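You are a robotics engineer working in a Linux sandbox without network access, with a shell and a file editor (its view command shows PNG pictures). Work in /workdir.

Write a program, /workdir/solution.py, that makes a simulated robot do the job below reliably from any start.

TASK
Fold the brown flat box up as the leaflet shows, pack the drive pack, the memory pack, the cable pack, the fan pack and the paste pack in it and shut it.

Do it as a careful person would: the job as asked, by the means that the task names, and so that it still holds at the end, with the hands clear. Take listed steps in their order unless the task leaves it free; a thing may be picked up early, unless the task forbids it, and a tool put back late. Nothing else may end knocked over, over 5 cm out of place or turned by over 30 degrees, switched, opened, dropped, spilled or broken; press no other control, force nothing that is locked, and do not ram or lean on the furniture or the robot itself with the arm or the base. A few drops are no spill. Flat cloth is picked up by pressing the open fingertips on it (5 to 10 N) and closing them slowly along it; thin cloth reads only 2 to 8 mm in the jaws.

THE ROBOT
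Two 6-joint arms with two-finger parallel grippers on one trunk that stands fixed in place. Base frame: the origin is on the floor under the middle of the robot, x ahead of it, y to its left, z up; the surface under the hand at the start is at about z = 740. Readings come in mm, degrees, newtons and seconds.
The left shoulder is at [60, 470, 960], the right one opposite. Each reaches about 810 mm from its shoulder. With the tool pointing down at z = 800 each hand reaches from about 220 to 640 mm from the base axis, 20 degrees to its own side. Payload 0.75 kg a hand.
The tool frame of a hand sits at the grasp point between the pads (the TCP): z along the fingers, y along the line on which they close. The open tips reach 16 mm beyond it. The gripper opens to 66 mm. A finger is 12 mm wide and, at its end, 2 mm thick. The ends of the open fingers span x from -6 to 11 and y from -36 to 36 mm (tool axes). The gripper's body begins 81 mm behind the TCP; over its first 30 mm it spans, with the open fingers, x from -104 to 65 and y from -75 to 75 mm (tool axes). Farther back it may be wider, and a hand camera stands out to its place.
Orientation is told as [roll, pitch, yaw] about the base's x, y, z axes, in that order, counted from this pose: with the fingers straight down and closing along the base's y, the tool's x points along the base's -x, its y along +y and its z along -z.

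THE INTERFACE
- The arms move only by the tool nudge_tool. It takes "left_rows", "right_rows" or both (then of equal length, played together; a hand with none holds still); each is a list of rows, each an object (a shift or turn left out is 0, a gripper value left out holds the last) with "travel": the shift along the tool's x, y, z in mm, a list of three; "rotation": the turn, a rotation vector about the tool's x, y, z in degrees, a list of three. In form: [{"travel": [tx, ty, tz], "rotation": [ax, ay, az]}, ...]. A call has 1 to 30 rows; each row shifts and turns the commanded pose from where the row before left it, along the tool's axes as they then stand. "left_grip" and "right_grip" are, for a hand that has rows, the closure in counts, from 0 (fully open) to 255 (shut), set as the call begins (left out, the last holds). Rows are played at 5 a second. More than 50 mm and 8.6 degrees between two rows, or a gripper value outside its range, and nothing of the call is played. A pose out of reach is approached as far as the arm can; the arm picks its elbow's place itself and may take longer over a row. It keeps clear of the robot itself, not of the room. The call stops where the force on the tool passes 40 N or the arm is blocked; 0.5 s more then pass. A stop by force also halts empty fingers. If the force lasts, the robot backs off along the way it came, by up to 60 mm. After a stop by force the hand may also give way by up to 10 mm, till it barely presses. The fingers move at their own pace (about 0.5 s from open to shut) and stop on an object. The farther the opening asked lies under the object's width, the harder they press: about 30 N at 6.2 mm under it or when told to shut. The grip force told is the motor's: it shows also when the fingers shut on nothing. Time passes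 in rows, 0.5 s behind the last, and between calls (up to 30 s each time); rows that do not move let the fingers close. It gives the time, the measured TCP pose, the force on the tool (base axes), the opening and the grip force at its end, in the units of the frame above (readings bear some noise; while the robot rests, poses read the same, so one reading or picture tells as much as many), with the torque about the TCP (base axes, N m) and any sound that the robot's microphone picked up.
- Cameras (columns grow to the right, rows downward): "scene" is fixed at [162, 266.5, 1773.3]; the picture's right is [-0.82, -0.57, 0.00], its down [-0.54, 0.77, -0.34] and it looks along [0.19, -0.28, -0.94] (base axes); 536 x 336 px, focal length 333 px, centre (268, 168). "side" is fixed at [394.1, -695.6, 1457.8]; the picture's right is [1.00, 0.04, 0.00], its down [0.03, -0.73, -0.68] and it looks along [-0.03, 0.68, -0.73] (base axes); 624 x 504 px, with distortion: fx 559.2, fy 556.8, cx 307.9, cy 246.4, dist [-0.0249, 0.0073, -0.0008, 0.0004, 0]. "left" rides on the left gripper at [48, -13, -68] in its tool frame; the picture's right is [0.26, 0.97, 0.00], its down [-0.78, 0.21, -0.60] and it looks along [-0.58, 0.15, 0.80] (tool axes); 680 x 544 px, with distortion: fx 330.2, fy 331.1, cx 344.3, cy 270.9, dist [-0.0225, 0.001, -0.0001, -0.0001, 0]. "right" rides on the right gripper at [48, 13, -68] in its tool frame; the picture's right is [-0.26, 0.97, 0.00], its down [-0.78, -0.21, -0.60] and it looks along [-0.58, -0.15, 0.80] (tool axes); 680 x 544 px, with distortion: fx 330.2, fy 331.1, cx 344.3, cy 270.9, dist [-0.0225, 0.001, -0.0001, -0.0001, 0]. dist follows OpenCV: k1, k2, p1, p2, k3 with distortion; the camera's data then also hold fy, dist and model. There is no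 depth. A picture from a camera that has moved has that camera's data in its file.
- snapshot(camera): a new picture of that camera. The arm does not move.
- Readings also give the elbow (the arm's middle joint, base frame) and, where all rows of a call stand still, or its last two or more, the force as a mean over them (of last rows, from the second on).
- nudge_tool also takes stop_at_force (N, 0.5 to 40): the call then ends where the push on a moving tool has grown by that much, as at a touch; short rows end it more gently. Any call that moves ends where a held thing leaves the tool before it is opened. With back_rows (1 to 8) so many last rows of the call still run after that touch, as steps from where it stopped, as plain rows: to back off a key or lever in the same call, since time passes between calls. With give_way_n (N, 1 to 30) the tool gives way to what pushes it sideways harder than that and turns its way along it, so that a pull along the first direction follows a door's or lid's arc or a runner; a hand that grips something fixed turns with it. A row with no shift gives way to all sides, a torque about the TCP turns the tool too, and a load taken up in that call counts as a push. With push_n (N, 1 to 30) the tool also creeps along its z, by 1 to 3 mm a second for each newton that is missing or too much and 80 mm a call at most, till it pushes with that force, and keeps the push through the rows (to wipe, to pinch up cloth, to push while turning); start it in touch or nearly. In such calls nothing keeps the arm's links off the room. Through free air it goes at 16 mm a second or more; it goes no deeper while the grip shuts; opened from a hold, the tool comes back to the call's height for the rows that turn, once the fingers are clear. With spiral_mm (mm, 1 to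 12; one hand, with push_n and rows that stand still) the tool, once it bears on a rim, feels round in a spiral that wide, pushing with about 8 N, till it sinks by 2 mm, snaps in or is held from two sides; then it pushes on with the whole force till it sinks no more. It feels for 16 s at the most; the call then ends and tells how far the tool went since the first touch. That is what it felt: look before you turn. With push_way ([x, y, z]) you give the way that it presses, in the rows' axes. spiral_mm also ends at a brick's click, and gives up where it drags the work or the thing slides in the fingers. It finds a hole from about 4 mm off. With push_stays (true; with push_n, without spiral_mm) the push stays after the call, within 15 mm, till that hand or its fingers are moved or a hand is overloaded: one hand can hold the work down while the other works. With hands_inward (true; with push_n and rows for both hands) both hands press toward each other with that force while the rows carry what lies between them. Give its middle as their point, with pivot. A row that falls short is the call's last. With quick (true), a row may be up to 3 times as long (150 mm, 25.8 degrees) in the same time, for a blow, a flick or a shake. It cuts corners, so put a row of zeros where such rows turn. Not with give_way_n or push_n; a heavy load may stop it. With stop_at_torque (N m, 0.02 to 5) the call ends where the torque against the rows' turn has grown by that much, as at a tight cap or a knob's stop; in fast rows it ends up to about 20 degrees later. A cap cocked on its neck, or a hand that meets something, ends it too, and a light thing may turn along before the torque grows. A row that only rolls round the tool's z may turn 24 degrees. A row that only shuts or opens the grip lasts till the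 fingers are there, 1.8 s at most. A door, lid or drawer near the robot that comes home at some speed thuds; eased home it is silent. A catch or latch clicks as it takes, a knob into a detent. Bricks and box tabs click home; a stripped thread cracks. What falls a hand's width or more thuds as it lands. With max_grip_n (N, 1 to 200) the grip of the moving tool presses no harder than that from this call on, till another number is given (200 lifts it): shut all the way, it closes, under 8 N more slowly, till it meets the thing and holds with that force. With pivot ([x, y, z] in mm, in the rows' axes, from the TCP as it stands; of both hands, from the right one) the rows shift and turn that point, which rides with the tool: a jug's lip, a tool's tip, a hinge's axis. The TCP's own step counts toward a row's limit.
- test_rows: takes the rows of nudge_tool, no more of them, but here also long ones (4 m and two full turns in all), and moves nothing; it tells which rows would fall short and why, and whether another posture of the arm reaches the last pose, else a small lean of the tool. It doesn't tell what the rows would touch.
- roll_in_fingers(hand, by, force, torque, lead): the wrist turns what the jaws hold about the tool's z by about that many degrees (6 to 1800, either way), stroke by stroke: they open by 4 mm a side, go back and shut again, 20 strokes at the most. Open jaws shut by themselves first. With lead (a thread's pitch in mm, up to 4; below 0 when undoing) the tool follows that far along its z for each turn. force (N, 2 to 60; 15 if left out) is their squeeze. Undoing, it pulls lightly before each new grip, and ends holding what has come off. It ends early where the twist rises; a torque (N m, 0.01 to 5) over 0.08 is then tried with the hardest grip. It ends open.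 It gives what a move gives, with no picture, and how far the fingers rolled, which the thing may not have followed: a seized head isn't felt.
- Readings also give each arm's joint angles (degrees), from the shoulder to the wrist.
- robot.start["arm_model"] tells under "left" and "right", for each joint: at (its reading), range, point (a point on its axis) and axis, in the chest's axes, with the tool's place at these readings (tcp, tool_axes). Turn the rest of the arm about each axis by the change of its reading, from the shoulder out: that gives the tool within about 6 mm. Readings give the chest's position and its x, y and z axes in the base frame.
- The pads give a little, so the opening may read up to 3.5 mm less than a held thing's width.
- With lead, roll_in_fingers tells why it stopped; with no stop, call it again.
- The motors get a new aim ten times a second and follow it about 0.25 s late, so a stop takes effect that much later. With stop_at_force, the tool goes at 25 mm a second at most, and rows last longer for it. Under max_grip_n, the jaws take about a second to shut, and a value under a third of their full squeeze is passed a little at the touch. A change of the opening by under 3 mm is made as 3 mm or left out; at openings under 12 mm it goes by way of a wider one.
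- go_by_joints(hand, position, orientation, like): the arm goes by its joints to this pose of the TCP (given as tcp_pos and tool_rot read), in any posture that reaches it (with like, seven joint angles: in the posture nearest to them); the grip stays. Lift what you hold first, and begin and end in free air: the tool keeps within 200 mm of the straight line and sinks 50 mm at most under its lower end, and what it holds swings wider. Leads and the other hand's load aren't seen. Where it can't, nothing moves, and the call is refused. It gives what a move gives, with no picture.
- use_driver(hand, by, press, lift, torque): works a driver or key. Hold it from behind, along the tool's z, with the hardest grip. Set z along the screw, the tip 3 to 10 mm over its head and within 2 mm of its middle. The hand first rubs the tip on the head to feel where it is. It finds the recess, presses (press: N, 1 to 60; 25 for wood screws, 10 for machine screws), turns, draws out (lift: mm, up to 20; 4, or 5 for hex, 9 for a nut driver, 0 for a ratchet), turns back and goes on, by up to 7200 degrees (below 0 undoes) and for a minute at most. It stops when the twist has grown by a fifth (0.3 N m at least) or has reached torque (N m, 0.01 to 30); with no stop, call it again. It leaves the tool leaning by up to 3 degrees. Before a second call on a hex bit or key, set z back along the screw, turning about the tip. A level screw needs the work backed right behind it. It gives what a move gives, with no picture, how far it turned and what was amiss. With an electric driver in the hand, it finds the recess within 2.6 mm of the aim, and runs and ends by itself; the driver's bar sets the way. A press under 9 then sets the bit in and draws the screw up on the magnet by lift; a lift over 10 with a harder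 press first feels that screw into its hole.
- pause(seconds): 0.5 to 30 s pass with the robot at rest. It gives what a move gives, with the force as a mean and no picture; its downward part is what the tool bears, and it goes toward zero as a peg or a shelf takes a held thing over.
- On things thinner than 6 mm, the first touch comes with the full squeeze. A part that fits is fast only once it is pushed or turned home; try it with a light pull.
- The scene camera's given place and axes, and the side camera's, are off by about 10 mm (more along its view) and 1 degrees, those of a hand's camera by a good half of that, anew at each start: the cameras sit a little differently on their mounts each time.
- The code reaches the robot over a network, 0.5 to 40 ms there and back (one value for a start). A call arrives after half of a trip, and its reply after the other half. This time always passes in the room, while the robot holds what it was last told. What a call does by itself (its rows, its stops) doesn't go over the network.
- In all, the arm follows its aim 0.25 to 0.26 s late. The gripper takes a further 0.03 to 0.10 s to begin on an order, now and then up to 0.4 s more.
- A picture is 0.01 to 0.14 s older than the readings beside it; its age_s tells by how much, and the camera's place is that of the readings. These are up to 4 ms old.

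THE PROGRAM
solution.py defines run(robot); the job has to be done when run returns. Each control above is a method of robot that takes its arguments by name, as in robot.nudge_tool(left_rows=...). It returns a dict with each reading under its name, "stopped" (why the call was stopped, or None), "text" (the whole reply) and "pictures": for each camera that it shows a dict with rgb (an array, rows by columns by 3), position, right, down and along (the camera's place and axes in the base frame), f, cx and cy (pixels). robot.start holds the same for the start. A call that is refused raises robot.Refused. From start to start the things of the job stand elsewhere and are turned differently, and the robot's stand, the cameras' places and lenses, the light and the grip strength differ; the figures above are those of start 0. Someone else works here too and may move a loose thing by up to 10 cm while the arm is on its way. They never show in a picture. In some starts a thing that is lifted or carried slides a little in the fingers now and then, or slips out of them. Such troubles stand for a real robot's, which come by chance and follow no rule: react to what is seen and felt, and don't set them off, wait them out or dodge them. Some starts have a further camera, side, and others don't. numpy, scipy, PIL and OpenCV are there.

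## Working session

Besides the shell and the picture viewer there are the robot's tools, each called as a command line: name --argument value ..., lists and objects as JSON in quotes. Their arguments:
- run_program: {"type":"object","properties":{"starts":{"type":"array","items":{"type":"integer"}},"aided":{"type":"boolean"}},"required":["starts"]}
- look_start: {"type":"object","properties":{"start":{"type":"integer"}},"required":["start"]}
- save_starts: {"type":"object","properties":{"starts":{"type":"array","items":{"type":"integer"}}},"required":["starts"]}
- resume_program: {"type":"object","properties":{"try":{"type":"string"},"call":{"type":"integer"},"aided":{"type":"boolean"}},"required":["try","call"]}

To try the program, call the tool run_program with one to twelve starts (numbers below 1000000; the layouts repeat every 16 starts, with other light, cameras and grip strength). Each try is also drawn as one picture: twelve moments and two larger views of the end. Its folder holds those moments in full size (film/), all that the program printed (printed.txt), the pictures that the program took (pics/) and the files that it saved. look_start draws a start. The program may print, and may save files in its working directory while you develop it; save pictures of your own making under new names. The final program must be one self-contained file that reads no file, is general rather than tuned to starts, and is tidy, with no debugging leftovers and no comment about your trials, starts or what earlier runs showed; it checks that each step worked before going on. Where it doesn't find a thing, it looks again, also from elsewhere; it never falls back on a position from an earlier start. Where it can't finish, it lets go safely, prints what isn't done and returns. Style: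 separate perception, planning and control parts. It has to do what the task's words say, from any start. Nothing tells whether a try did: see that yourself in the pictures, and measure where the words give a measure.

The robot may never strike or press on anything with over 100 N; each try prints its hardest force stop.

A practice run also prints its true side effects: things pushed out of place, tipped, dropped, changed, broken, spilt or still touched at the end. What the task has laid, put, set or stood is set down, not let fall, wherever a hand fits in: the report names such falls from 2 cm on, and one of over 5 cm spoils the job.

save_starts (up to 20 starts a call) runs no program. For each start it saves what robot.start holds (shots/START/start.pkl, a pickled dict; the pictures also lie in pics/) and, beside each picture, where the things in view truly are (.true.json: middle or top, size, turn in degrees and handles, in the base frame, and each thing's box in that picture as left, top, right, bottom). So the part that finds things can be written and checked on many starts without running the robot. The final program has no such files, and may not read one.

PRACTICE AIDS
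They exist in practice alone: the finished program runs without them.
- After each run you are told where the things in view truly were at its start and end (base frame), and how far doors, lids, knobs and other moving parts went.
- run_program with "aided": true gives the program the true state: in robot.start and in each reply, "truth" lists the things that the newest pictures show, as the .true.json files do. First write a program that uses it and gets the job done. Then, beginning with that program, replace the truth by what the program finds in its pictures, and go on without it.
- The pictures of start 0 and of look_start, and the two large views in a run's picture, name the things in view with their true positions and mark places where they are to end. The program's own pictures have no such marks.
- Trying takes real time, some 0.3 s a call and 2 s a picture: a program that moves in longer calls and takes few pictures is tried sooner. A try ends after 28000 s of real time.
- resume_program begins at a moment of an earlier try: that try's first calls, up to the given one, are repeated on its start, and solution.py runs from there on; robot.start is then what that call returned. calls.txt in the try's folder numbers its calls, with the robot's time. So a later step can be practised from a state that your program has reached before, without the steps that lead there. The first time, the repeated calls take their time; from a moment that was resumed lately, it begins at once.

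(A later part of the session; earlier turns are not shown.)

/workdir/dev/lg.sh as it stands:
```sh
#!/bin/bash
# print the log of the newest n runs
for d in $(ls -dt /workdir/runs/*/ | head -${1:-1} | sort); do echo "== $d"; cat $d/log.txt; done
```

resume_program --try "021_start7" --call 21 --aided true

```text
start 7: the program ran to its end; ended at 201 s after 108 calls; force stops 1, the hardest at 41 N; side effects: none; picture: runs/027_start7/film.png
truly, at the start (base frame, mm): brown flat box middle [439.0, -99.0, 741.0], turned 3.0 degrees; drive pack middle [583.0, 351.0, 748.0], turned -17.0 degrees; brown flat box inside top [439.0, -97.0, 743.0], turned 3.0 degrees; memory pack middle [423.0, 327.0, 748.0], turned -133.0 degrees; cable pack middle [607.0, -329.0, 749.0], turned -16.0 degrees; fan pack middle [461.0, -379.0, 749.0], turned -83.0 degrees; paste pack middle [405.0, 466.0, 749.0], turned 15.0 degrees; brown flat box lid middle [428.0, 122.0, 741.0], turned to 0.0 degrees (shut 90.0, open 0.0); brown flat box left lid wing middle [311.0, 120.0, 741.0], turned to 0.0 degrees (shut 90.0, open 0.0); brown flat box lid flap middle [423.0, 225.0, 741.0], turned to 0.0 degrees (shut 90.0, open 0.0); brown flat box back wall middle [434.0, 14.0, 741.0], turned to -0.0 degrees (shut 90.0, open 0.0); brown flat box right lid wing middle [546.0, 131.0, 741.0], turned to 0.0 degrees (shut 90.0, open 0.0); brown flat box left back ear middle [306.0, 7.0, 741.0], turned to 0.0 degrees (shut 90.0, open 0.0); brown flat box front wall middle [445.0, -212.0, 741.0], turned to -0.0 degrees (shut 90.0, open 0.0); brown flat box left front ear middle [317.0, -218.0, 741.0], turned to -0.0 degrees (shut 90.0, open 0.0); brown flat box wall top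 middle [446.0, -242.0, 741.0], turned to -0.0 degrees (shut 90.0, open 0.0)
truly, at the end (base frame, mm): brown flat box middle [503.0, -56.0, 742.0], turned 7.0 degrees; drive pack middle [583.0, 351.0, 748.0], turned -17.0 degrees; brown flat box inside top [503.0, -54.0, 743.0], turned 7.0 degrees; memory pack middle [413.0, 378.0, 748.0], turned -104.0 degrees; cable pack middle [607.0, -329.0, 749.0], turned -16.0 degrees; fan pack middle [461.0, -379.0, 749.0], turned -83.0 degrees; paste pack middle [405.0, 466.0, 749.0], turned 15.0 degrees; brown flat box front wall middle [516.0, -168.0, 742.0], turned to 0.2 degrees (shut 90.0, open 0.0); brown flat box wall top middle [520.0, -198.0, 742.0], turned to -0.2 degrees (shut 90.0, open 0.0); brown flat box inner wall middle [523.0, -227.0, 742.0], turned to -0.1 degrees (shut 90.0, open 0.0); brown flat box left front ear middle [413.0, -178.0, 769.0], turned to 17.8 degrees (shut 90.0, open 0.0); brown flat box back wall middle [490.0, 57.0, 742.0], turned to 0.0 degrees (shut 90.0, open 0.0); brown flat box right front ear middle [643.0, -153.0, 742.0], turned to 0.5 degrees (shut 90.0, open 0.0); brown flat box left back ear middle [404.0, 30.0, 776.0], turned to 63.1 degrees (shut 90.0, open 0.0); brown flat box left side middle [392.0, -68.0, 766.0], turned to 65.9 degrees (shut 90.0, open 0.0); brown flat box right back ear middle [618.0, 71.0, 742.0], turned to 0.9 degrees (shut 90.0, open 0.0)
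truly, parts that move: brown flat box lid turns from 90 (shut) to 0 (open) degrees: 0 at the start, 0 to 0 on the way, -0 at the end; brown flat box left lid wing turns from 90 (shut) to 0 (open) degrees: 0 at the start, 0 to 0.1 on the way, 0.1 at the end; brown flat box lid flap turns from 90 (shut) to 0 (open) degrees: 0 at the start, 0 to 0 on the way, 0 at the end; brown flat box back wall turns from 90 (shut) to 0 (open) degrees: -0 at the start, -0 to 0.3 on the way, 0 at the end; brown flat box right lid wing turns from 90 (shut) to 0 (open) degrees: 0 at the start, 0 to 0 on the way, 0 at the end; brown flat box left back ear turns from 90 (shut) to 0 (open) degrees: 0 at the start, -16 to 110.5 on the way, 63.1 at the end; brown flat box front wall turns from 90 (shut) to 0 (open) degrees: -0 at the start, -0.1 to 9.1 on the way, 0.2 at the end; brown flat box left front ear turns from 90 (shut) to 0 (open) degrees: -0 at the start, -16 to 19.2 on the way, 17.8 at the end
```

```bash
cd /workdir; dev/lg.sh 1
```

```text
== /workdir/runs/027_start7/
slide right [ 437.8 -104.2    2. ] -> [425 -50  15] 20.0
      est felt [428.8 -52.9  14.8] 
      est seen [434.  -56.8   6.3] 
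[29] slid (435, -52, 742, 7, 0) 
right room 20.0 pen 6.0 hold 14.0 18.2
[38] pushed tip(r54,-3° y8) F15,6 w66/0 | (436, -53, 741, 7, 0) 
[40] prised tip(r59,33° y6) F9,-5 w66/0 | (441, -51, 741, 8, 0) -side=41
[44] over tip(r33,127° y3) F12,10 w66/0 | (441, -51, 741, 8, 0) -bear=-16 -fear=-16 -side=142
[48] ('side-',) (440, -50, 742, 8, 0) -bear=-3 -fear=-4 -side=82
      est  [433.6 -59.8   6.4] side-=82
noplan ('side+',)
CK sides 48 t 71.3 pics 4
noplan ('back ear+',)
right room 20.0 pen 1.2 hold 20.0 7.5
  !! 56 ['stopped in row 22 (right hand): the force on the tool passed its limit at 41 N (the readings are from after the stop); the commanded pose is now the measured one']
[57] ear tip(r61,-9° y-116) F-2,6 w0/0 | (483, -11, 742, 14, 0) -bear=-3 -fear=19 -side=87 +bear=1 walltop=1
[61] ('front ear-',) (483, 0, 742, 13, 0) -bear=-3 -fear=18 -side=82 +bear=1 walltop=1
      est  [438.9 -59.4   6.9] side-=80 front ear-=80
noplan ('front ear+',)
slide right [438.9 -59.4   6.9] -> [ 430 -150    0] 20.0
      est felt [ 435.9 -154.5   -0.1] side-=80 front ear-=80
      est seen [484.5 -74.9  13.5] side-=80 front ear-=80
[69] slid (485, -68, 742, 14, 0) -bear=-3 -fear=15 -side=79 walltop=1
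left room 20.0 pen 4.3 hold 20.0 5.8
[77] ear tip(r33,108° y143) F12,-6 w0/26 | (516, -96, 741, 9, 0) -bear=110 -fear=15 -side=75 walltop=1
[81] ('back ear-',) (508, -85, 741, 8, 0) -bear=63 -fear=15 -side=75 walltop=1
      est  [485.3 -73.1  13.6] side-=79 front ear-=80 back ear-=80
CK ears 81 t 134.4 pics 10
right room 19.5 pen 0.0 hold 11.3 11.7
[95] pushed tip(r59,-1° y-7) F9,9 w66/0 | (508, -85, 741, 8, 0) -bear=63 -fear=15 +bear=1 walltop=1
[97] prised tip(r65,32° y-8) F3,-7 w66/0 | (503, -56, 742, 7, 0) fwall=9 innerwall=9 -bear=63 -fear=17 +bear=1 walltop=10
[101] front up tip(r89,85° y-4) F8,-1 w66/0 | (503, -56, 741, 7, 0) -bear=63 -fear=18 -side=66 +bear=1
[105] () (503, -56, 742, 7, 0) -bear=63 -fear=18 -side=66 +bear=1
      est  [505.8 -91.4   7.3] front=48 ridge=5 inner=5 side-=79 front ear-=80 back ear-=80
CK front 105 t 175.0 pics 12
right room 20.0 pen 0.0 hold 8.1 8.7
[115] in tip(r32,108° y-15) F3,3 w52/0 | (503, -56, 741, 7, 0) -bear=63 -fear=18 -side=66 +bear=1
[116] (35, 52) tip(r30,107° y-18) F0,-5 w52/0 | (503, -56, 741, 7, 0) -bear=63 -fear=18 -side=66 +bear=1
[117] (20, 52) tip(r28,110° y-18) F5,1 w52/0 | (503, -56, 741, 7, 0) -bear=63 -fear=18 -side=66 +bear=1
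[118] (10, 42) tip(r26,101° y-16) F7,1 w42/0 | (503, -56, 741, 7, 0) -bear=63 -fear=18 -side=66 +bear=1
[119] (0, 42) tip(r27,104° y-17) F8,2 w42/0 | (503, -56, 741, 7, 0) -bear=63 -fear=18 -side=66 +bear=1
[120] 28 tip(r30,85° y-10) F-9,-4 w28/0 | (503, -56, 741, 7, 0) -bear=63 -fear=18 -side=66 +bear=1
[121] 16 tip(r32,62° y-8) F-8,-4 w16/0 | (503, -56, 741, 7, 0) -bear=63 -fear=18 -side=66 +bear=1
[122] 0 tip(r39,46° y-6) F-9,-4 w0/26 | (503, -56, 741, 7, 0) -bear=63 -fear=18 -side=66 +bear=1
[124] open tip(r48,36° y-2) F0,-2 w30/0 | (503, -56, 741, 7, 0) -bear=63 -fear=18 +bear=1
[127] () (503, -56, 742, 7, 0) -bear=63 -fear=18 -side=66 +bear=1
      est  [503.6 -71.    5.6] front=90 ridge=90 inner=90 side+=90 front ear+=90 side-=90 front ear-=90 back ear-=80
CK rolled 127 t 201.1 pics 14
[129]  (503, -56, 742, 7, 0) -bear=63 -fear=18 -side=66 +bear=1
      est  [497.4 -63.5   5.4] front=90 ridge=90 inner=90 side+=90 front ear+=90 side-=90 front ear-=90 back ear-=80
```

```bash
cd /workdir; ls; wc -l src/*.py dev/*.py; cat src/a_geom.py
```

```text
__pycache__
dev
pics
runs
shots
solution.py
src
start0
t1.py
t2.py
t3.py
t4.py
t5.py
t6.py
t7.py
v
   226 src/a_geom.py
   365 src/b_see.py
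   225 src/c_plan.py
   111 src/c_steps.py
   186 src/d_move.py
    45 src/e_job.py
   161 src/f_fold.py
    62 dev/calfit.py
    36 dev/calmodel.py
    16 dev/cam.py
    48 dev/dry.py
    20 dev/dyn.py
    23 dev/e1.py
    15 dev/e2.py
     8 dev/e3.py
    14 dev/e4.py
    21 dev/e5.py
    11 dev/e6.py
    32 dev/e7.py
    22 dev/e8.py
     8 dev/f1.py
    18 dev/f2.py
    29 dev/fing.py
    37 dev/fing2.py
    62 dev/harness.py
    30 dev/kin.py
    99 dev/lib0.py
     7 dev/mk.py
    20 dev/mont.py
    19 dev/mos.py
    11 dev/pl.py
    23 dev/t_cal.py
    27 dev/x1.py
    31 dev/x2.py
    39 dev/x3.py
    39 dev/x4.py
    53 dev/x5.py
    51 dev/x6.py
    11 dev/x7.py
    19 dev/x8.py
     7 dev/x9.py
    11 dev/xc.py
  2298 total
"""Fold a flat mailer box, put five packs into it and shut it, with two soft arms.

Lengths are in mm and angles in degrees; poses are 4 x 4 matrices in the base frame.
"""
import itertools
import math

import cv2
import numpy as np
from scipy.ndimage import map_coordinates
from scipy.optimize import least_squares
from scipy.spatial import cKDTree
from scipy.spatial.distance import cdist
from scipy.spatial.transform import Rotation

TABLE = 740.0
HANDS = ("left", "right")
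X, Y, Z = np.eye(3)


class Failed(Exception):
    """A step could not be done."""


# ============================================================ geometry

def sin(angle):
    return math.sin(math.radians(angle))


def cos(angle):
    return math.cos(math.radians(angle))


def wrap(angle, period=360.0):
    return (angle + period / 2) % period - period / 2


def unit(vector):
    vector = np.asarray(vector, float)
    return vector / np.linalg.norm(vector, axis=-1, keepdims=True)


def rigid(position=(0, 0, 0), axes=None):
    pose = np.eye(4)
    pose[:3, 3] = position
    if axes is not None:
        pose[:3, :3] = axes
    return pose


def rotation(vector):
    """The matrix of a rotation vector given in degrees."""
    return cv2.Rodrigues(np.radians(np.asarray(vector, float)))[0]


def rotation_vector(matrix):
    return np.degrees(Rotation.from_matrix(matrix).as_rotvec())


def turn(axis, angle, about=(0, 0, 0)):
    axes = rotation(unit(axis) * angle)
    return rigid(about - axes @ np.asarray(about, float), axes)


def nudged(pose, change):
    """The pose shifted and turned by a six-vector given in its own axes."""
    return pose @ rigid(change[:3], rotation(change[3:]))


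def apply(pose, points):
    return np.asarray(points, float) @ pose[:3, :3].T + pose[:3, 3]


def inverse(pose):
    return rigid(-pose[:3, :3].T @ pose[:3, 3], pose[:3, :3].T)


def between(start, end, share):
    swing = rotation_vector(start[:3, :3].T @ end[:3, :3])
    return rigid(start[:3, 3] + share * (end[:3, 3] - start[:3, 3]), start[:3, :3] @ rotation(share * swing))


def apart(first, second):
    """Distance and angle between two poses."""
    swing = rotation_vector(first[:3, :3].T @ second[:3, :3])
    return np.linalg.norm(first[:3, 3] - second[:3, 3]), np.linalg.norm(swing)


def aligned(along, across):
    """Axes whose z is `along` and whose y lies toward `across`."""
    z = unit(along)
    y = unit(across - z * np.dot(across, z))
    return np.column_stack([np.cross(y, z), y, z])


# ============================================================ the arms

SHOULDER = {"left": np.array([60.0, 470.0, 960.0]), "right": np.array([60.0, -470.0, 960.0])}
MIRROR = {"left": -1.0, "right": 1.0}
UPPER_ARM = np.array([60.0, 0.0, 300.0])
FOREARM = 300.0
WRIST_TO_TCP = 199.7
JOINT_RANGE = np.array([[-172, -101, 8, -170, 8, -170], [172, 68, 172, 170, 121, 170]], float)
JOINT_STIFFNESS = np.radians([75.0, 265.0, 227.0, 78.0, 80.0, 20.0])       # N m per degree
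TOOL_AT_ZERO = np.diag([-1.0, 1.0, -1.0])
TIP = np.array([4.0, 0.0, 16.0])                  # between the fingertips, in the tool frame
WIDEST = 66.0


def forward(hand, joints):
    """The tool's pose, and each joint's axis with a point on it."""
    sign = MIRROR[hand]
    waist = rotation(Z * sign * joints[0])
    upper = waist @ rotation(Y * joints[1])
    fore = upper @ rotation(Y * joints[2])
    rolled = fore @ rotation(Z * sign * joints[3])
    tool = rolled @ rotation(Y * joints[4]) @ rotation(Z * sign * joints[5])
    elbow = SHOULDER[hand] + upper @ UPPER_ARM
    wrist = elbow + FOREARM * fore[:, 2]
    axes = np.array([sign * Z, waist[:, 1], waist[:, 1], sign * fore[:, 2], rolled[:, 1], sign * tool[:, 2]])
    points = np.array([SHOULDER[hand], SHOULDER[hand], elbow, wrist, wrist, wrist])
    return rigid(wrist + WRIST_TO_TCP * tool[:, 2], tool), axes, points


def solve(hand, pose):
    """The joint angles that give this pose of the tool, or None where it is too far."""
    reach = pose[:3, 3] - WRIST_TO_TCP * pose[:3, 2] - SHOULDER[hand]
    span, upper = np.linalg.norm(reach), np.linalg.norm(UPPER_ARM)
    if not 20 < span < upper + FOREARM - 0.2:
        return None
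    heading = math.degrees(math.atan2(reach[1], reach[0]))
    slope = math.degrees(math.acos(reach[2] / span))
    at_shoulder = math.acos((upper ** 2 + span ** 2 - FOREARM ** 2) / (2 * upper * span))
    at_wrist = math.acos((FOREARM ** 2 + span ** 2 - upper ** 2) / (2 * FOREARM * span))
    shoulder = slope - math.degrees(at_shoulder + math.atan2(UPPER_ARM[0], UPPER_ARM[2]))
    dip = slope + math.degrees(at_wrist)
    rest = (rotation(Z * heading) @ rotation(Y * dip)).T @ pose[:3, :3]
    first, pitch, last = np.degrees([math.atan2(rest[1, 2], rest[0, 2]), math.acos(np.clip(rest[2, 2], -1, 1)),
                                     math.atan2(rest[2, 1], -rest[2, 0])])
    sign = MIRROR[hand]
    return np.array([sign * heading, shoulder, dip - shoulder, sign * first, pitch, sign * last])


def joint_load(hand, joints, force, point):
    """The joint torques (N m) with which the tool exerts this force at this point of its frame."""
    pose, axes, points = forward(hand, joints)
    return np.cross(axes, apply(pose, point) - points) @ force / 1000


def read_pose(reply, hand):
    axes = Rotation.from_euler("xyz", reply[hand + "_tool_rot"], degrees=True).as_matrix()
    return rigid(reply[hand + "_tcp_pos"], axes @ TOOL_AT_ZERO)


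# ============================================================ the box
# Its frame lies under the middle of the floor: u runs across, v toward the lid, z up.
# Panels with a + or - in their name lie on that side of u.

CARD = 3.0
SIDE_U, WALL_V, EAR_V, WING_U = 101.5, 86.5, 83.0, 96.0
RIDGE_V, INNER_V, LID_V, FLAP_V = 140.0, 146.5, 140.0, 302.4
SIDE_HEIGHT, INNER_HEIGHT, FLAP_LENGTH = 52.0, 51.0, 43.6


def box_panels():
    """Each panel's parent, a point on its crease, the way it leads from there, and its flat outline."""
    def both_ways(half):
        return half + [(-u, v) for u, v in reversed(half)]

    panels = {
        "floor": (None, (0, 0), (0, 1), both_ways([(SIDE_U, -WALL_V), (SIDE_U, WALL_V)])),
        "front": ("floor", (0, -WALL_V), (0, -1), both_ways([(102, -RIDGE_V), (102, -WALL_V)])),
        "ridge": ("front", (0, -RIDGE_V), (0, -1), both_ways([(98.5, -INNER_V), (98.5, -RIDGE_V)])),
        "inner": ("ridge", (0, -INNER_V), (0, -1), both_ways([(96.5, -198), (98.5, -INNER_V)])),
        "back": ("floor", (0, WALL_V), (0, 1), both_ways([(102, WALL_V), (102, LID_V)])),
        "lid": ("back", (0, LID_V), (0, 1), both_ways([(98, LID_V), (99, FLAP_V)])),
        "flap": ("lid", (0, FLAP_V), (0, 1), both_ways([(94, FLAP_V), (82, 346)])),
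    }
    for mark, s in (("+", 1), ("-", -1)):
        def placed(outline, along=1):
            return [(s * u, along * v) for u, v in outline][::s * along]

        ear = [(104, EAR_V), (152.5, EAR_V), (152.5, 123), (143, 143), (104, 143)]
        wing = [(WING_U, 145), (108.5, 148), (122, 160), (142.5, 193), (142.5, 280), (WING_U, 298.5)]
        side = [(SIDE_U, -EAR_V), (153.5, -EAR_V), (153.5, EAR_V), (SIDE_U, EAR_V)]
        panels["side" + mark] = ("floor", (s * SIDE_U, 0), (s, 0), placed(side))
        panels["front ear" + mark] = ("side" + mark, (0, -EAR_V), (0, -1), placed(ear, -1))
        panels["back ear" + mark] = ("side" + mark, (0, EAR_V), (0, 1), placed(ear))
        panels["wing" + mark] = ("lid", (s * WING_U, 0), (s, 0), placed(wing))
    return panels


PANELS = box_panels()
CREASES = list(PANELS)[1:]


def marked(name, sign):
    return name + ("+" if sign > 0 else "-")


def crease_line(name):
    """A point on a panel's crease and the axis about which it folds, as the blank lies flat."""
    _, point, way, _ = PANELS[name]
    return np.array([*point, CARD / 2]), np.cross([*way, 0], Z)


def fold(frame, angles):
    """For each panel the pose that carries it from its place in the flat blank to where it stands."""
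    poses = {"floor": frame}
    for name in CREASES:
        point, axis = crease_line(name)
        poses[name] = poses[PANELS[name][0]] @ turn(axis, angles[name], point)
    return poses


def box_frame(x, y, yaw):
    return rigid((x, y, TABLE), rotation(Z * yaw))


def slab(name):
    """The corners of a panel, lower face first."""
    return np.array([(u, v, z) for z in (0, CARD) for u, v in PANELS[name][3]], float)


SLABS = {name: slab(name) for name in PANELS}
```

```bash
cd /workdir; cat src/b_see.py
```

```text
# ============================================================ perception

class Picture:
    """A camera's picture and lens; `given` is the camera's pose as the robot tells it."""

    def __init__(self, name, data):
        self.name = name
        self.rgb = cv2.GaussianBlur(np.asarray(data["rgb"], np.float32), (0, 0), 0.8)
        axes = np.column_stack([data["right"], data["down"], data["along"]])
        self.given = rigid(data["position"], Rotation.from_matrix(axes).as_matrix())
        self.focal = np.array([data["f"], data.get("fy", data["f"])], float)
        self.centre = np.array([data["cx"], data["cy"]], float)
        self.radial = (0.0, 0.0) if data.get("dist") is None else data["dist"][:2]
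        self.size = np.array(self.rgb.shape[1::-1])
        self.warmth = (self.rgb[..., 0] - self.rgb[..., 2]) / (self.rgb.sum(2) + 10)

    def project(self, camera, points):
        """Pixels of points in space; points behind or far beside the camera land outside the picture."""
        seen = (np.asarray(points, float) - camera[:3, 3]) @ camera[:3, :3]
        flat = seen[..., :2] / np.maximum(seen[..., 2:], 1.0)
        square = np.minimum((flat ** 2).sum(-1, keepdims=True), 3.0)
        return flat * (1 + self.radial[0] * square + self.radial[1] * square ** 2) * self.focal + self.centre

    def holds(self, pixels, margin=0):
        return ((pixels >= margin) & (pixels <= self.size - 1 - margin)).all(-1)


def sample(image, pixels, outside=np.nan):
    return map_coordinates(image, [pixels[..., 1], pixels[..., 0]], order=1, cval=outside)


def image_normals(picture, camera, points, tangents, outward):
    """Pixels of points on edges, and there the edges' outward normals in the picture."""
    pixels = picture.project(camera, points)
    along = picture.project(camera, points + tangents) - pixels
    normals = unit(along[:, ::-1] * [1, -1] + 1e-9)
    way = ((picture.project(camera, points + outward) - pixels) * normals).sum(1)
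    return pixels, normals * np.where(way < 0, -1, 1)[:, None]


def find_edges(score, pixels, normals, reach, run=5):
    """How far along each normal the score drops from 1 to 0, nearest such place first; nan for none."""
    steps = np.arange(-reach - run, reach + run + 1)
    profile = sample(score, pixels[:, None] + steps[None, :, None] * normals[:, None])

    def at(offset):
        return profile[:, run + offset:run + offset + 2 * reach]

    with np.errstate(invalid="ignore", divide="ignore"):
        crossing = (at(0) >= 0.5) & (at(1) < 0.5)
        for offset in (run - 1, run):
            crossing &= (at(1 - offset) > 0.62) & (at(offset) < 0.38)
        place = steps[run:run + 2 * reach] + (at(0) - 0.5) / (at(0) - at(1))
    best = np.where(crossing, np.abs(place), np.inf).argmin(1)
    rows = np.arange(len(pixels))
    return np.where(crossing[rows, best], place[rows, best], np.nan)


def edge_samples(outline, spacing):
    """Points along a polyline, with its direction at each."""
    points, ways = [], []
    for start, end in zip(outline[:-1], outline[1:]):
        length = np.linalg.norm(end - start)
        count = int(length // spacing)
        for share in (np.arange(count) + 0.5) / max(count, 1):
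            points.append(start + share * (end - start))
            ways.append((end - start) / length)
    return np.array(points).reshape(-1, 3), np.array(ways).reshape(-1, 3)


# The open fingers' outlines in the right tool's frame, as its camera sees them.
FINGER_OUTLINES = np.array([[[14.0, -44.2, -9.4], [8.6, -33.3, 16.4], [-1.0, -32.6, 15.2], [-14.8, -36.6, -22.0]],
                            [[-14.0, 36.1, -22.0], [-0.6, 32.4, 14.6], [9.2, 32.8, 15.5], [14.4, 43.2, -9.5]]])


def measure_mount(hand, pictures, mount):
    """How a hand's camera really sits on it, from the dark fingers in its pictures: change and covariance."""
    grey = np.percentile([picture.rgb.max(2) for picture in pictures], 65, axis=0)
    dark, light = np.percentile(grey, (12, 70))
    score = np.clip((light - grey) / (light - dark), -0.2, 1.2)
    points, tangents, outward = [], [], []
    for outline in FINGER_OUTLINES * [1, MIRROR[hand], 1]:
        found, ways = edge_samples(outline, 2.0)
        points.append(found)
        tangents.append(ways)
        outward.append(unit(found - (0.7 * outline[1:3].mean(0) + 0.3 * outline[[0, 3]].mean(0))))
    points, tangents, outward = (np.vstack(part) for part in (points, tangents, outward))
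    lens = pictures[0]
    _, normals = image_normals(lens, mount, points, tangents, outward)
    shifts = np.array(list(itertools.product(np.arange(-20, 21, 1.6), repeat=3)))
    pixels = lens.project(mount, points - (shifts @ mount[:3, :3].T)[:, None])
    contrast = sample(score, pixels - 5 * normals, 0.5) - sample(score, pixels + 5 * normals, 0.5)
    change = np.r_[shifts[contrast.mean(1).argmax()], 0, 0, 0]
    spread = np.array([10, 10, 10, 0.45, 0.45, 0.45])
    for reach in (10, 5, 4):
        pixels, normals = image_normals(lens, nudged(mount, change), points, tangents, outward)
        offsets = find_edges(score, pixels, normals, reach, run=4)
        good = np.isfinite(offsets)
        if good.sum() < 20:
            return np.zeros(6), np.diag(spread ** 2)

        def misses(values):
            moved = lens.project(nudged(mount, values), points) - pixels
            return np.r_[((moved * normals).sum(1) - offsets)[good] / 1.5, values / spread]

        result = least_squares(misses, change, loss="soft_l1")
        change = result.x
    return change, np.linalg.inv(result.jac.T @ result.jac) + np.diag([0.4, 0.4, 0.4, 0, 0, 0]) ** 2


def panel_samples(name):
    corners = SLABS[name][:len(SLABS[name]) // 2]
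    return edge_samples(np.vstack([corners, corners[:1]]), 6.0)


def panel_surface(name):
    """Points all over a panel."""
    outline = SLABS[name][:len(SLABS[name]) // 2, :2].astype(np.float32)
    low, high = outline.min(0), outline.max(0)
    inside = [(u, v, 0) for u in np.arange(low[0] + 7, high[0], 14) for v in np.arange(low[1] + 7, high[1], 14)
              if cv2.pointPolygonTest(outline, (float(u), float(v)), False) > 0]
    return np.vstack([panel_samples(name)[0], np.reshape(inside, (-1, 3))]) + Z * CARD / 2


EDGES = {name: panel_samples(name) for name in PANELS}
SURFACE = {name: panel_surface(name) for name in PANELS}


def draw_solids(picture, camera, solids, shrink=1):
    """A mask of convex solids, each given by its corners."""
    mask = np.zeros(picture.size[::-1] // shrink, np.uint8)
    for corners in solids:
        depth = (corners - camera[:3, 3]) @ camera[:3, 2] - 15.0
        if depth.min() < 0:
            front, behind = np.nonzero(depth > 0)[0], np.nonzero(depth <= 0)[0]
            cuts = [corners[i] + (corners[j] - corners[i]) * depth[i] / (depth[i] - depth[j])
                    for i in front for j in behind]
            corners = np.array([*corners[front], *cuts])
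        if len(corners):
            pixels = np.clip((picture.project(camera, corners) + 0.5) / shrink - 0.5, -3e4, 3e4)
            cv2.fillConvexPoly(mask, cv2.convexHull(np.round(pixels * 8).astype(np.int32)), 1, shift=3)
    return mask


class Scene:
    """What is known of the arms' and cameras' errors, the box's place and its creases, as one Gaussian."""

    JOINTS = {"left": slice(0, 6), "right": slice(6, 12)}
    CAMERA = {"left": slice(12, 18), "right": slice(18, 24), "scene": slice(24, 30)}
    PLACE = slice(30, 33)
    ANGLE = {name: 33 + i for i, name in enumerate(CREASES)}
    JITTER = slice(33 + len(CREASES), 39 + len(CREASES))          # of the camera, in one picture

    def __init__(self, start):
        self.mean = np.zeros(self.JITTER.stop)
        spread = np.full(self.JITTER.stop, 0.02)
        self.mount = {}
        for hand in HANDS:
            self.mount[hand] = inverse(read_pose(start, hand)) @ Picture(hand, start["pictures"][hand]).given
            spread[self.JOINTS[hand]] = [1.0, 0.7, 0.7, 2.5, 2.0, 1.5]
            spread[self.CAMERA[hand]] = [8, 8, 8, 0.5, 0.5, 0.5]
        spread[self.CAMERA["scene"]] = [10, 10, 18, 1, 1, 1]
        self.covariance = np.diag(spread ** 2)
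        self.tones = {}

    # ---- what is believed

    @property
    def place(self):
        return self.mean[self.PLACE].copy()

    @property
    def frame(self):
        return box_frame(*self.place)

    @property
    def angles(self):
        return {name: self.mean[index] for name, index in self.ANGLE.items()}

    @property
    def panels(self):
        return fold(self.frame, self.angles)

    def solids(self, frame=None, angles=None):
        poses = fold(self.frame if frame is None else frame, {**self.angles, **(angles or {})})
        return [apply(poses[name], SLABS[name]) for name in PANELS]

    def obstacles(self, without=()):
        return np.zeros((0, 3))

    def joint_errors(self, hand):
        return self.mean[self.JOINTS[hand]]

    def true_joints(self, picture):
        return solve(picture.name, picture.given @ inverse(self.mount[picture.name])) + self.joint_errors(picture.name)

    def camera(self, picture):
        """Where the camera really stood."""
        pose = picture.given
        if picture.name in HANDS:
            pose = forward(picture.name, self.true_joints(picture))[0] @ self.mount[picture.name]
        return nudged(pose, self.mean[self.CAMERA[picture.name]] + self.mean[self.JITTER])

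    def assume(self, part, mean, covariance):
        """Forget what was known of this part of the state."""
        index = np.atleast_1d(np.arange(len(self.mean))[part])
        self.mean[index] = mean
        self.covariance[index, :] = 0
        self.covariance[:, index] = 0
        self.covariance[np.ix_(index, index)] = covariance

    def expect_place(self, place=None, shift=8.0, swing=3.0):
        self.assume(self.PLACE, self.place if place is None else place, np.diag([shift, shift, swing]) ** 2)

    def expect_angle(self, name, angle, spread=4.0):
        self.assume(self.ANGLE[name], angle, spread ** 2)

    # ---- telling card from table

    def learn_tones(self, pictures):
        """Note how warm table and card look to a camera, from where the box is believed to lie."""
        card, table = [], []
        for picture in pictures:
            mask = draw_solids(picture, self.camera(picture), self.solids())
            lit = picture.rgb.max(2) > 0.5 * np.percentile(picture.rgb.max(2), 70)
            around = cv2.dilate(mask, np.ones((picture.size[0] // 8,) * 2, np.uint8)) > mask
            card.append(picture.warmth[(mask > 0) & lit])
            table.append(picture.warmth[around & lit])
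        card, table = np.median(np.concatenate(card)), np.concatenate(table)
        self.tones[pictures[0].name] = np.median(table[table < np.percentile(table, 10) + 0.06]), card

    def cardness(self, picture):
        """1 on card, 0 on the table and nan where the picture is too dark to tell."""
        table, card = self.tones[picture.name]
        brightness = picture.rgb.max(2)
        score = (picture.warmth - table) / (card - table)
        return np.where(brightness > 0.3 * np.percentile(brightness, 75), score, np.nan)

    def votes(self, picture, shrink):
        score = np.nan_to_num(self.cardness(picture), nan=0.5)
        votes = (np.abs(score - 1) < 0.3).astype(np.float32) - (score < 0.3)
        return cv2.resize(votes, tuple(picture.size // shrink), interpolation=cv2.INTER_AREA)

    # ---- searching

    def search_blank(self, picture):
        """Find the flat blank anywhere on the table in the scene camera's picture."""
        cell = 4.0
        grid = np.stack(np.meshgrid(np.arange(-150, 1000, cell), np.arange(-750, 750, cell), [TABLE]), -1)[:, :, 0]
        pixels = picture.project(self.camera(picture), grid)
        warmth, brightness = sample(picture.warmth, pixels), sample(picture.rgb.max(2), pixels)
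        middle = (np.abs(grid[..., 0] - 440) < 140) & (np.abs(grid[..., 1]) < 500) & np.isfinite(warmth)
        lit = np.nan_to_num(brightness) > 0.4 * np.median(brightness[middle])
        table, card = np.percentile(warmth[middle & lit], (20, 80))
        score = np.where(lit, (warmth - table) / (card - table), 0.5)
        votes = (np.abs(score - 1) < 0.3).astype(np.float32) - (score < 0.3)
        best = (-np.inf,)
        for yaw in range(0, 360, 3):
            template = np.zeros((201, 201), np.uint8)
            for corners in self.solids(box_frame(0, 0, yaw)):
                cv2.fillConvexPoly(template, cv2.convexHull(np.round(corners[:, :2] / cell + 100).astype(np.int32)), 1)
            rim = cv2.dilate(template, np.ones((11, 11), np.uint8)) - template
            match = cv2.filter2D(votes, -1, template.astype(np.float32) - rim, borderType=cv2.BORDER_CONSTANT)
            at = np.unravel_index(match.argmax(), match.shape)
            best = max(best, (match[at] / (template.sum() + rim.sum()), *grid[at][:2], yaw))
        if best[0] < 0.35:
            return False
        self.expect_place(best[1:], 25.0, 4.0)
        self.learn_tones([picture])
        return True

    def agreement(self, pictures, choices):
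        """For each choice of (place, angles): how well its outline fits the card seen in the pictures."""
        totals = np.zeros(len(choices))
        for picture in pictures:
            shrink = 1 if picture.name == "scene" else 4
            votes, camera = self.votes(picture, shrink), self.camera(picture)
            for i, (place, angles) in enumerate(choices):
                mask = draw_solids(picture, camera, self.solids(box_frame(*place), angles), shrink)
                totals[i] += votes[mask > 0].sum()
        return totals

    # ---- fitting

    def outline(self, picture, camera):
        """The points on the box's outline in this picture: panel numbers, points, pixels and normals."""
        poses, parts = self.panels, []
        for number, name in enumerate(PANELS):
            points, tangents = EDGES[name]
            outward = np.cross(tangents, Z)
            view = apply(inverse(poses[name]), camera[:3, 3]) - points
            upper = ((view * outward).sum(1) > 0) != (view[:, 2] > 0)
            axes = poses[name][:3, :3].T
            bulge = outward + np.where(upper, 1, -1)[:, None] * Z
            parts.append((np.full(len(points), number), apply(poses[name], points + upper[:, None] * CARD * Z),
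                          tangents @ axes, bulge @ axes))
        numbers, points, tangents, outward = (np.concatenate(part) for part in zip(*parts))
        pixels, normals = image_normals(picture, camera, points, tangents, outward)
        depth = (points - camera[:3, 3]) @ camera[:3, 2]
        keep = picture.holds(pixels, 6) & (depth > 40)
        mask = draw_solids(picture, camera, self.solids()).astype(np.float32)
        gap = np.clip(4 * picture.focal[0] / np.maximum(depth, 40), 2.5, 12)[:, None]
        keep &= sample(mask, pixels + gap * normals, 0) + sample(mask, pixels + 2.5 * normals, 0) < 0.5
        return numbers[keep], points[keep], pixels[keep], normals[keep], depth[keep]

    def sensitivity(self, picture, camera, numbers, points, pixels, normals):
        """How far each outline point moves along its normal for a unit change in each part of the state."""
        slope = np.column_stack([((picture.project(camera, points + 0.1 * axis) - pixels) * normals).sum(1) * 10
                                 for axis in (X, Y, Z)])

        def swing(axis, about):
            return np.radians((np.cross(axis, points - about) * slope).sum(1))

        rows = np.zeros((len(points), len(self.mean)))
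        own = np.column_stack([slope @ camera[:3, :3]] + [swing(axis, camera[:3, 3]) for axis in camera[:3, :3].T])
        rows[:, self.CAMERA[picture.name]] = rows[:, self.JITTER] = -own
        if picture.name in HANDS:
            _, axes, centres = forward(picture.name, self.true_joints(picture))
            rows[:, self.JOINTS[picture.name]] = -np.column_stack([swing(*joint) for joint in zip(axes, centres)])
        rows[:, self.PLACE] = np.column_stack([slope[:, :2], swing(Z, self.frame[:3, 3])])
        poses = self.panels
        for number, name in enumerate(PANELS):
            while name != "floor":
                point, axis = crease_line(name)
                moved = swing(poses[name][:3, :3] @ axis, apply(poses[name], point))
                rows[numbers == number, self.ANGLE[name]] = moved[numbers == number]
                name = PANELS[name][0]
        return rows

    def fit(self, picture):
        """Bring the belief in line with the box's outline in a picture; tells how many points fit and don't."""
        jitter = [0.3] * 3 + [0.02] * 3 if picture.name == "scene" else [0.6] * 3 + [0.15] * 3
        self.assume(self.JITTER, 0, np.diag(jitter) ** 2)
        score, run = self.cardness(picture), 3 if picture.name == "scene" else 5
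        prior, weight = self.mean.copy(), np.linalg.inv(self.covariance)
        doubt, information, fitting = None, weight, np.zeros(0, bool)
        for _ in range(9):
            camera = self.camera(picture)
            numbers, points, pixels, normals, depth = self.outline(picture, camera)
            if len(points) < 8:
                break
            rows = self.sensitivity(picture, camera, numbers, points, pixels, normals)
            noise = np.hypot(0.5, 0.7 * picture.focal[0] / depth)
            if doubt is None:
                doubt = np.percentile(np.sqrt(((rows @ self.covariance) * rows).sum(1)), 90)
            offsets = find_edges(score, pixels, normals, int(np.clip(3 * doubt, 4, 60)), run)
            found = np.isfinite(offsets)
            rows, offsets, noise = rows[found], offsets[found], noise[found]
            width, step = np.maximum(noise, 0.5 * doubt), np.zeros(len(prior))
            for _ in range(4):
                trust = 0.4 / width ** 2 / (1 + ((offsets - rows @ step) / (1.5 * width)) ** 2)
                information = weight + (rows.T * trust) @ rows
                step = np.linalg.solve(information, (rows.T * trust) @ offsets + weight @ (prior - self.mean))
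            self.mean += step
            fitting = np.abs(offsets - rows @ step) < 2 * noise
            doubt *= 0.55
        good, bad = int(fitting.sum()), int((~fitting).sum())
        if good < 15 or bad > 0.6 * good:
            self.mean = prior
            return 0, bad
        self.covariance = np.linalg.inv(information)
        self.mean[self.JITTER] = 0
        return good, bad
```

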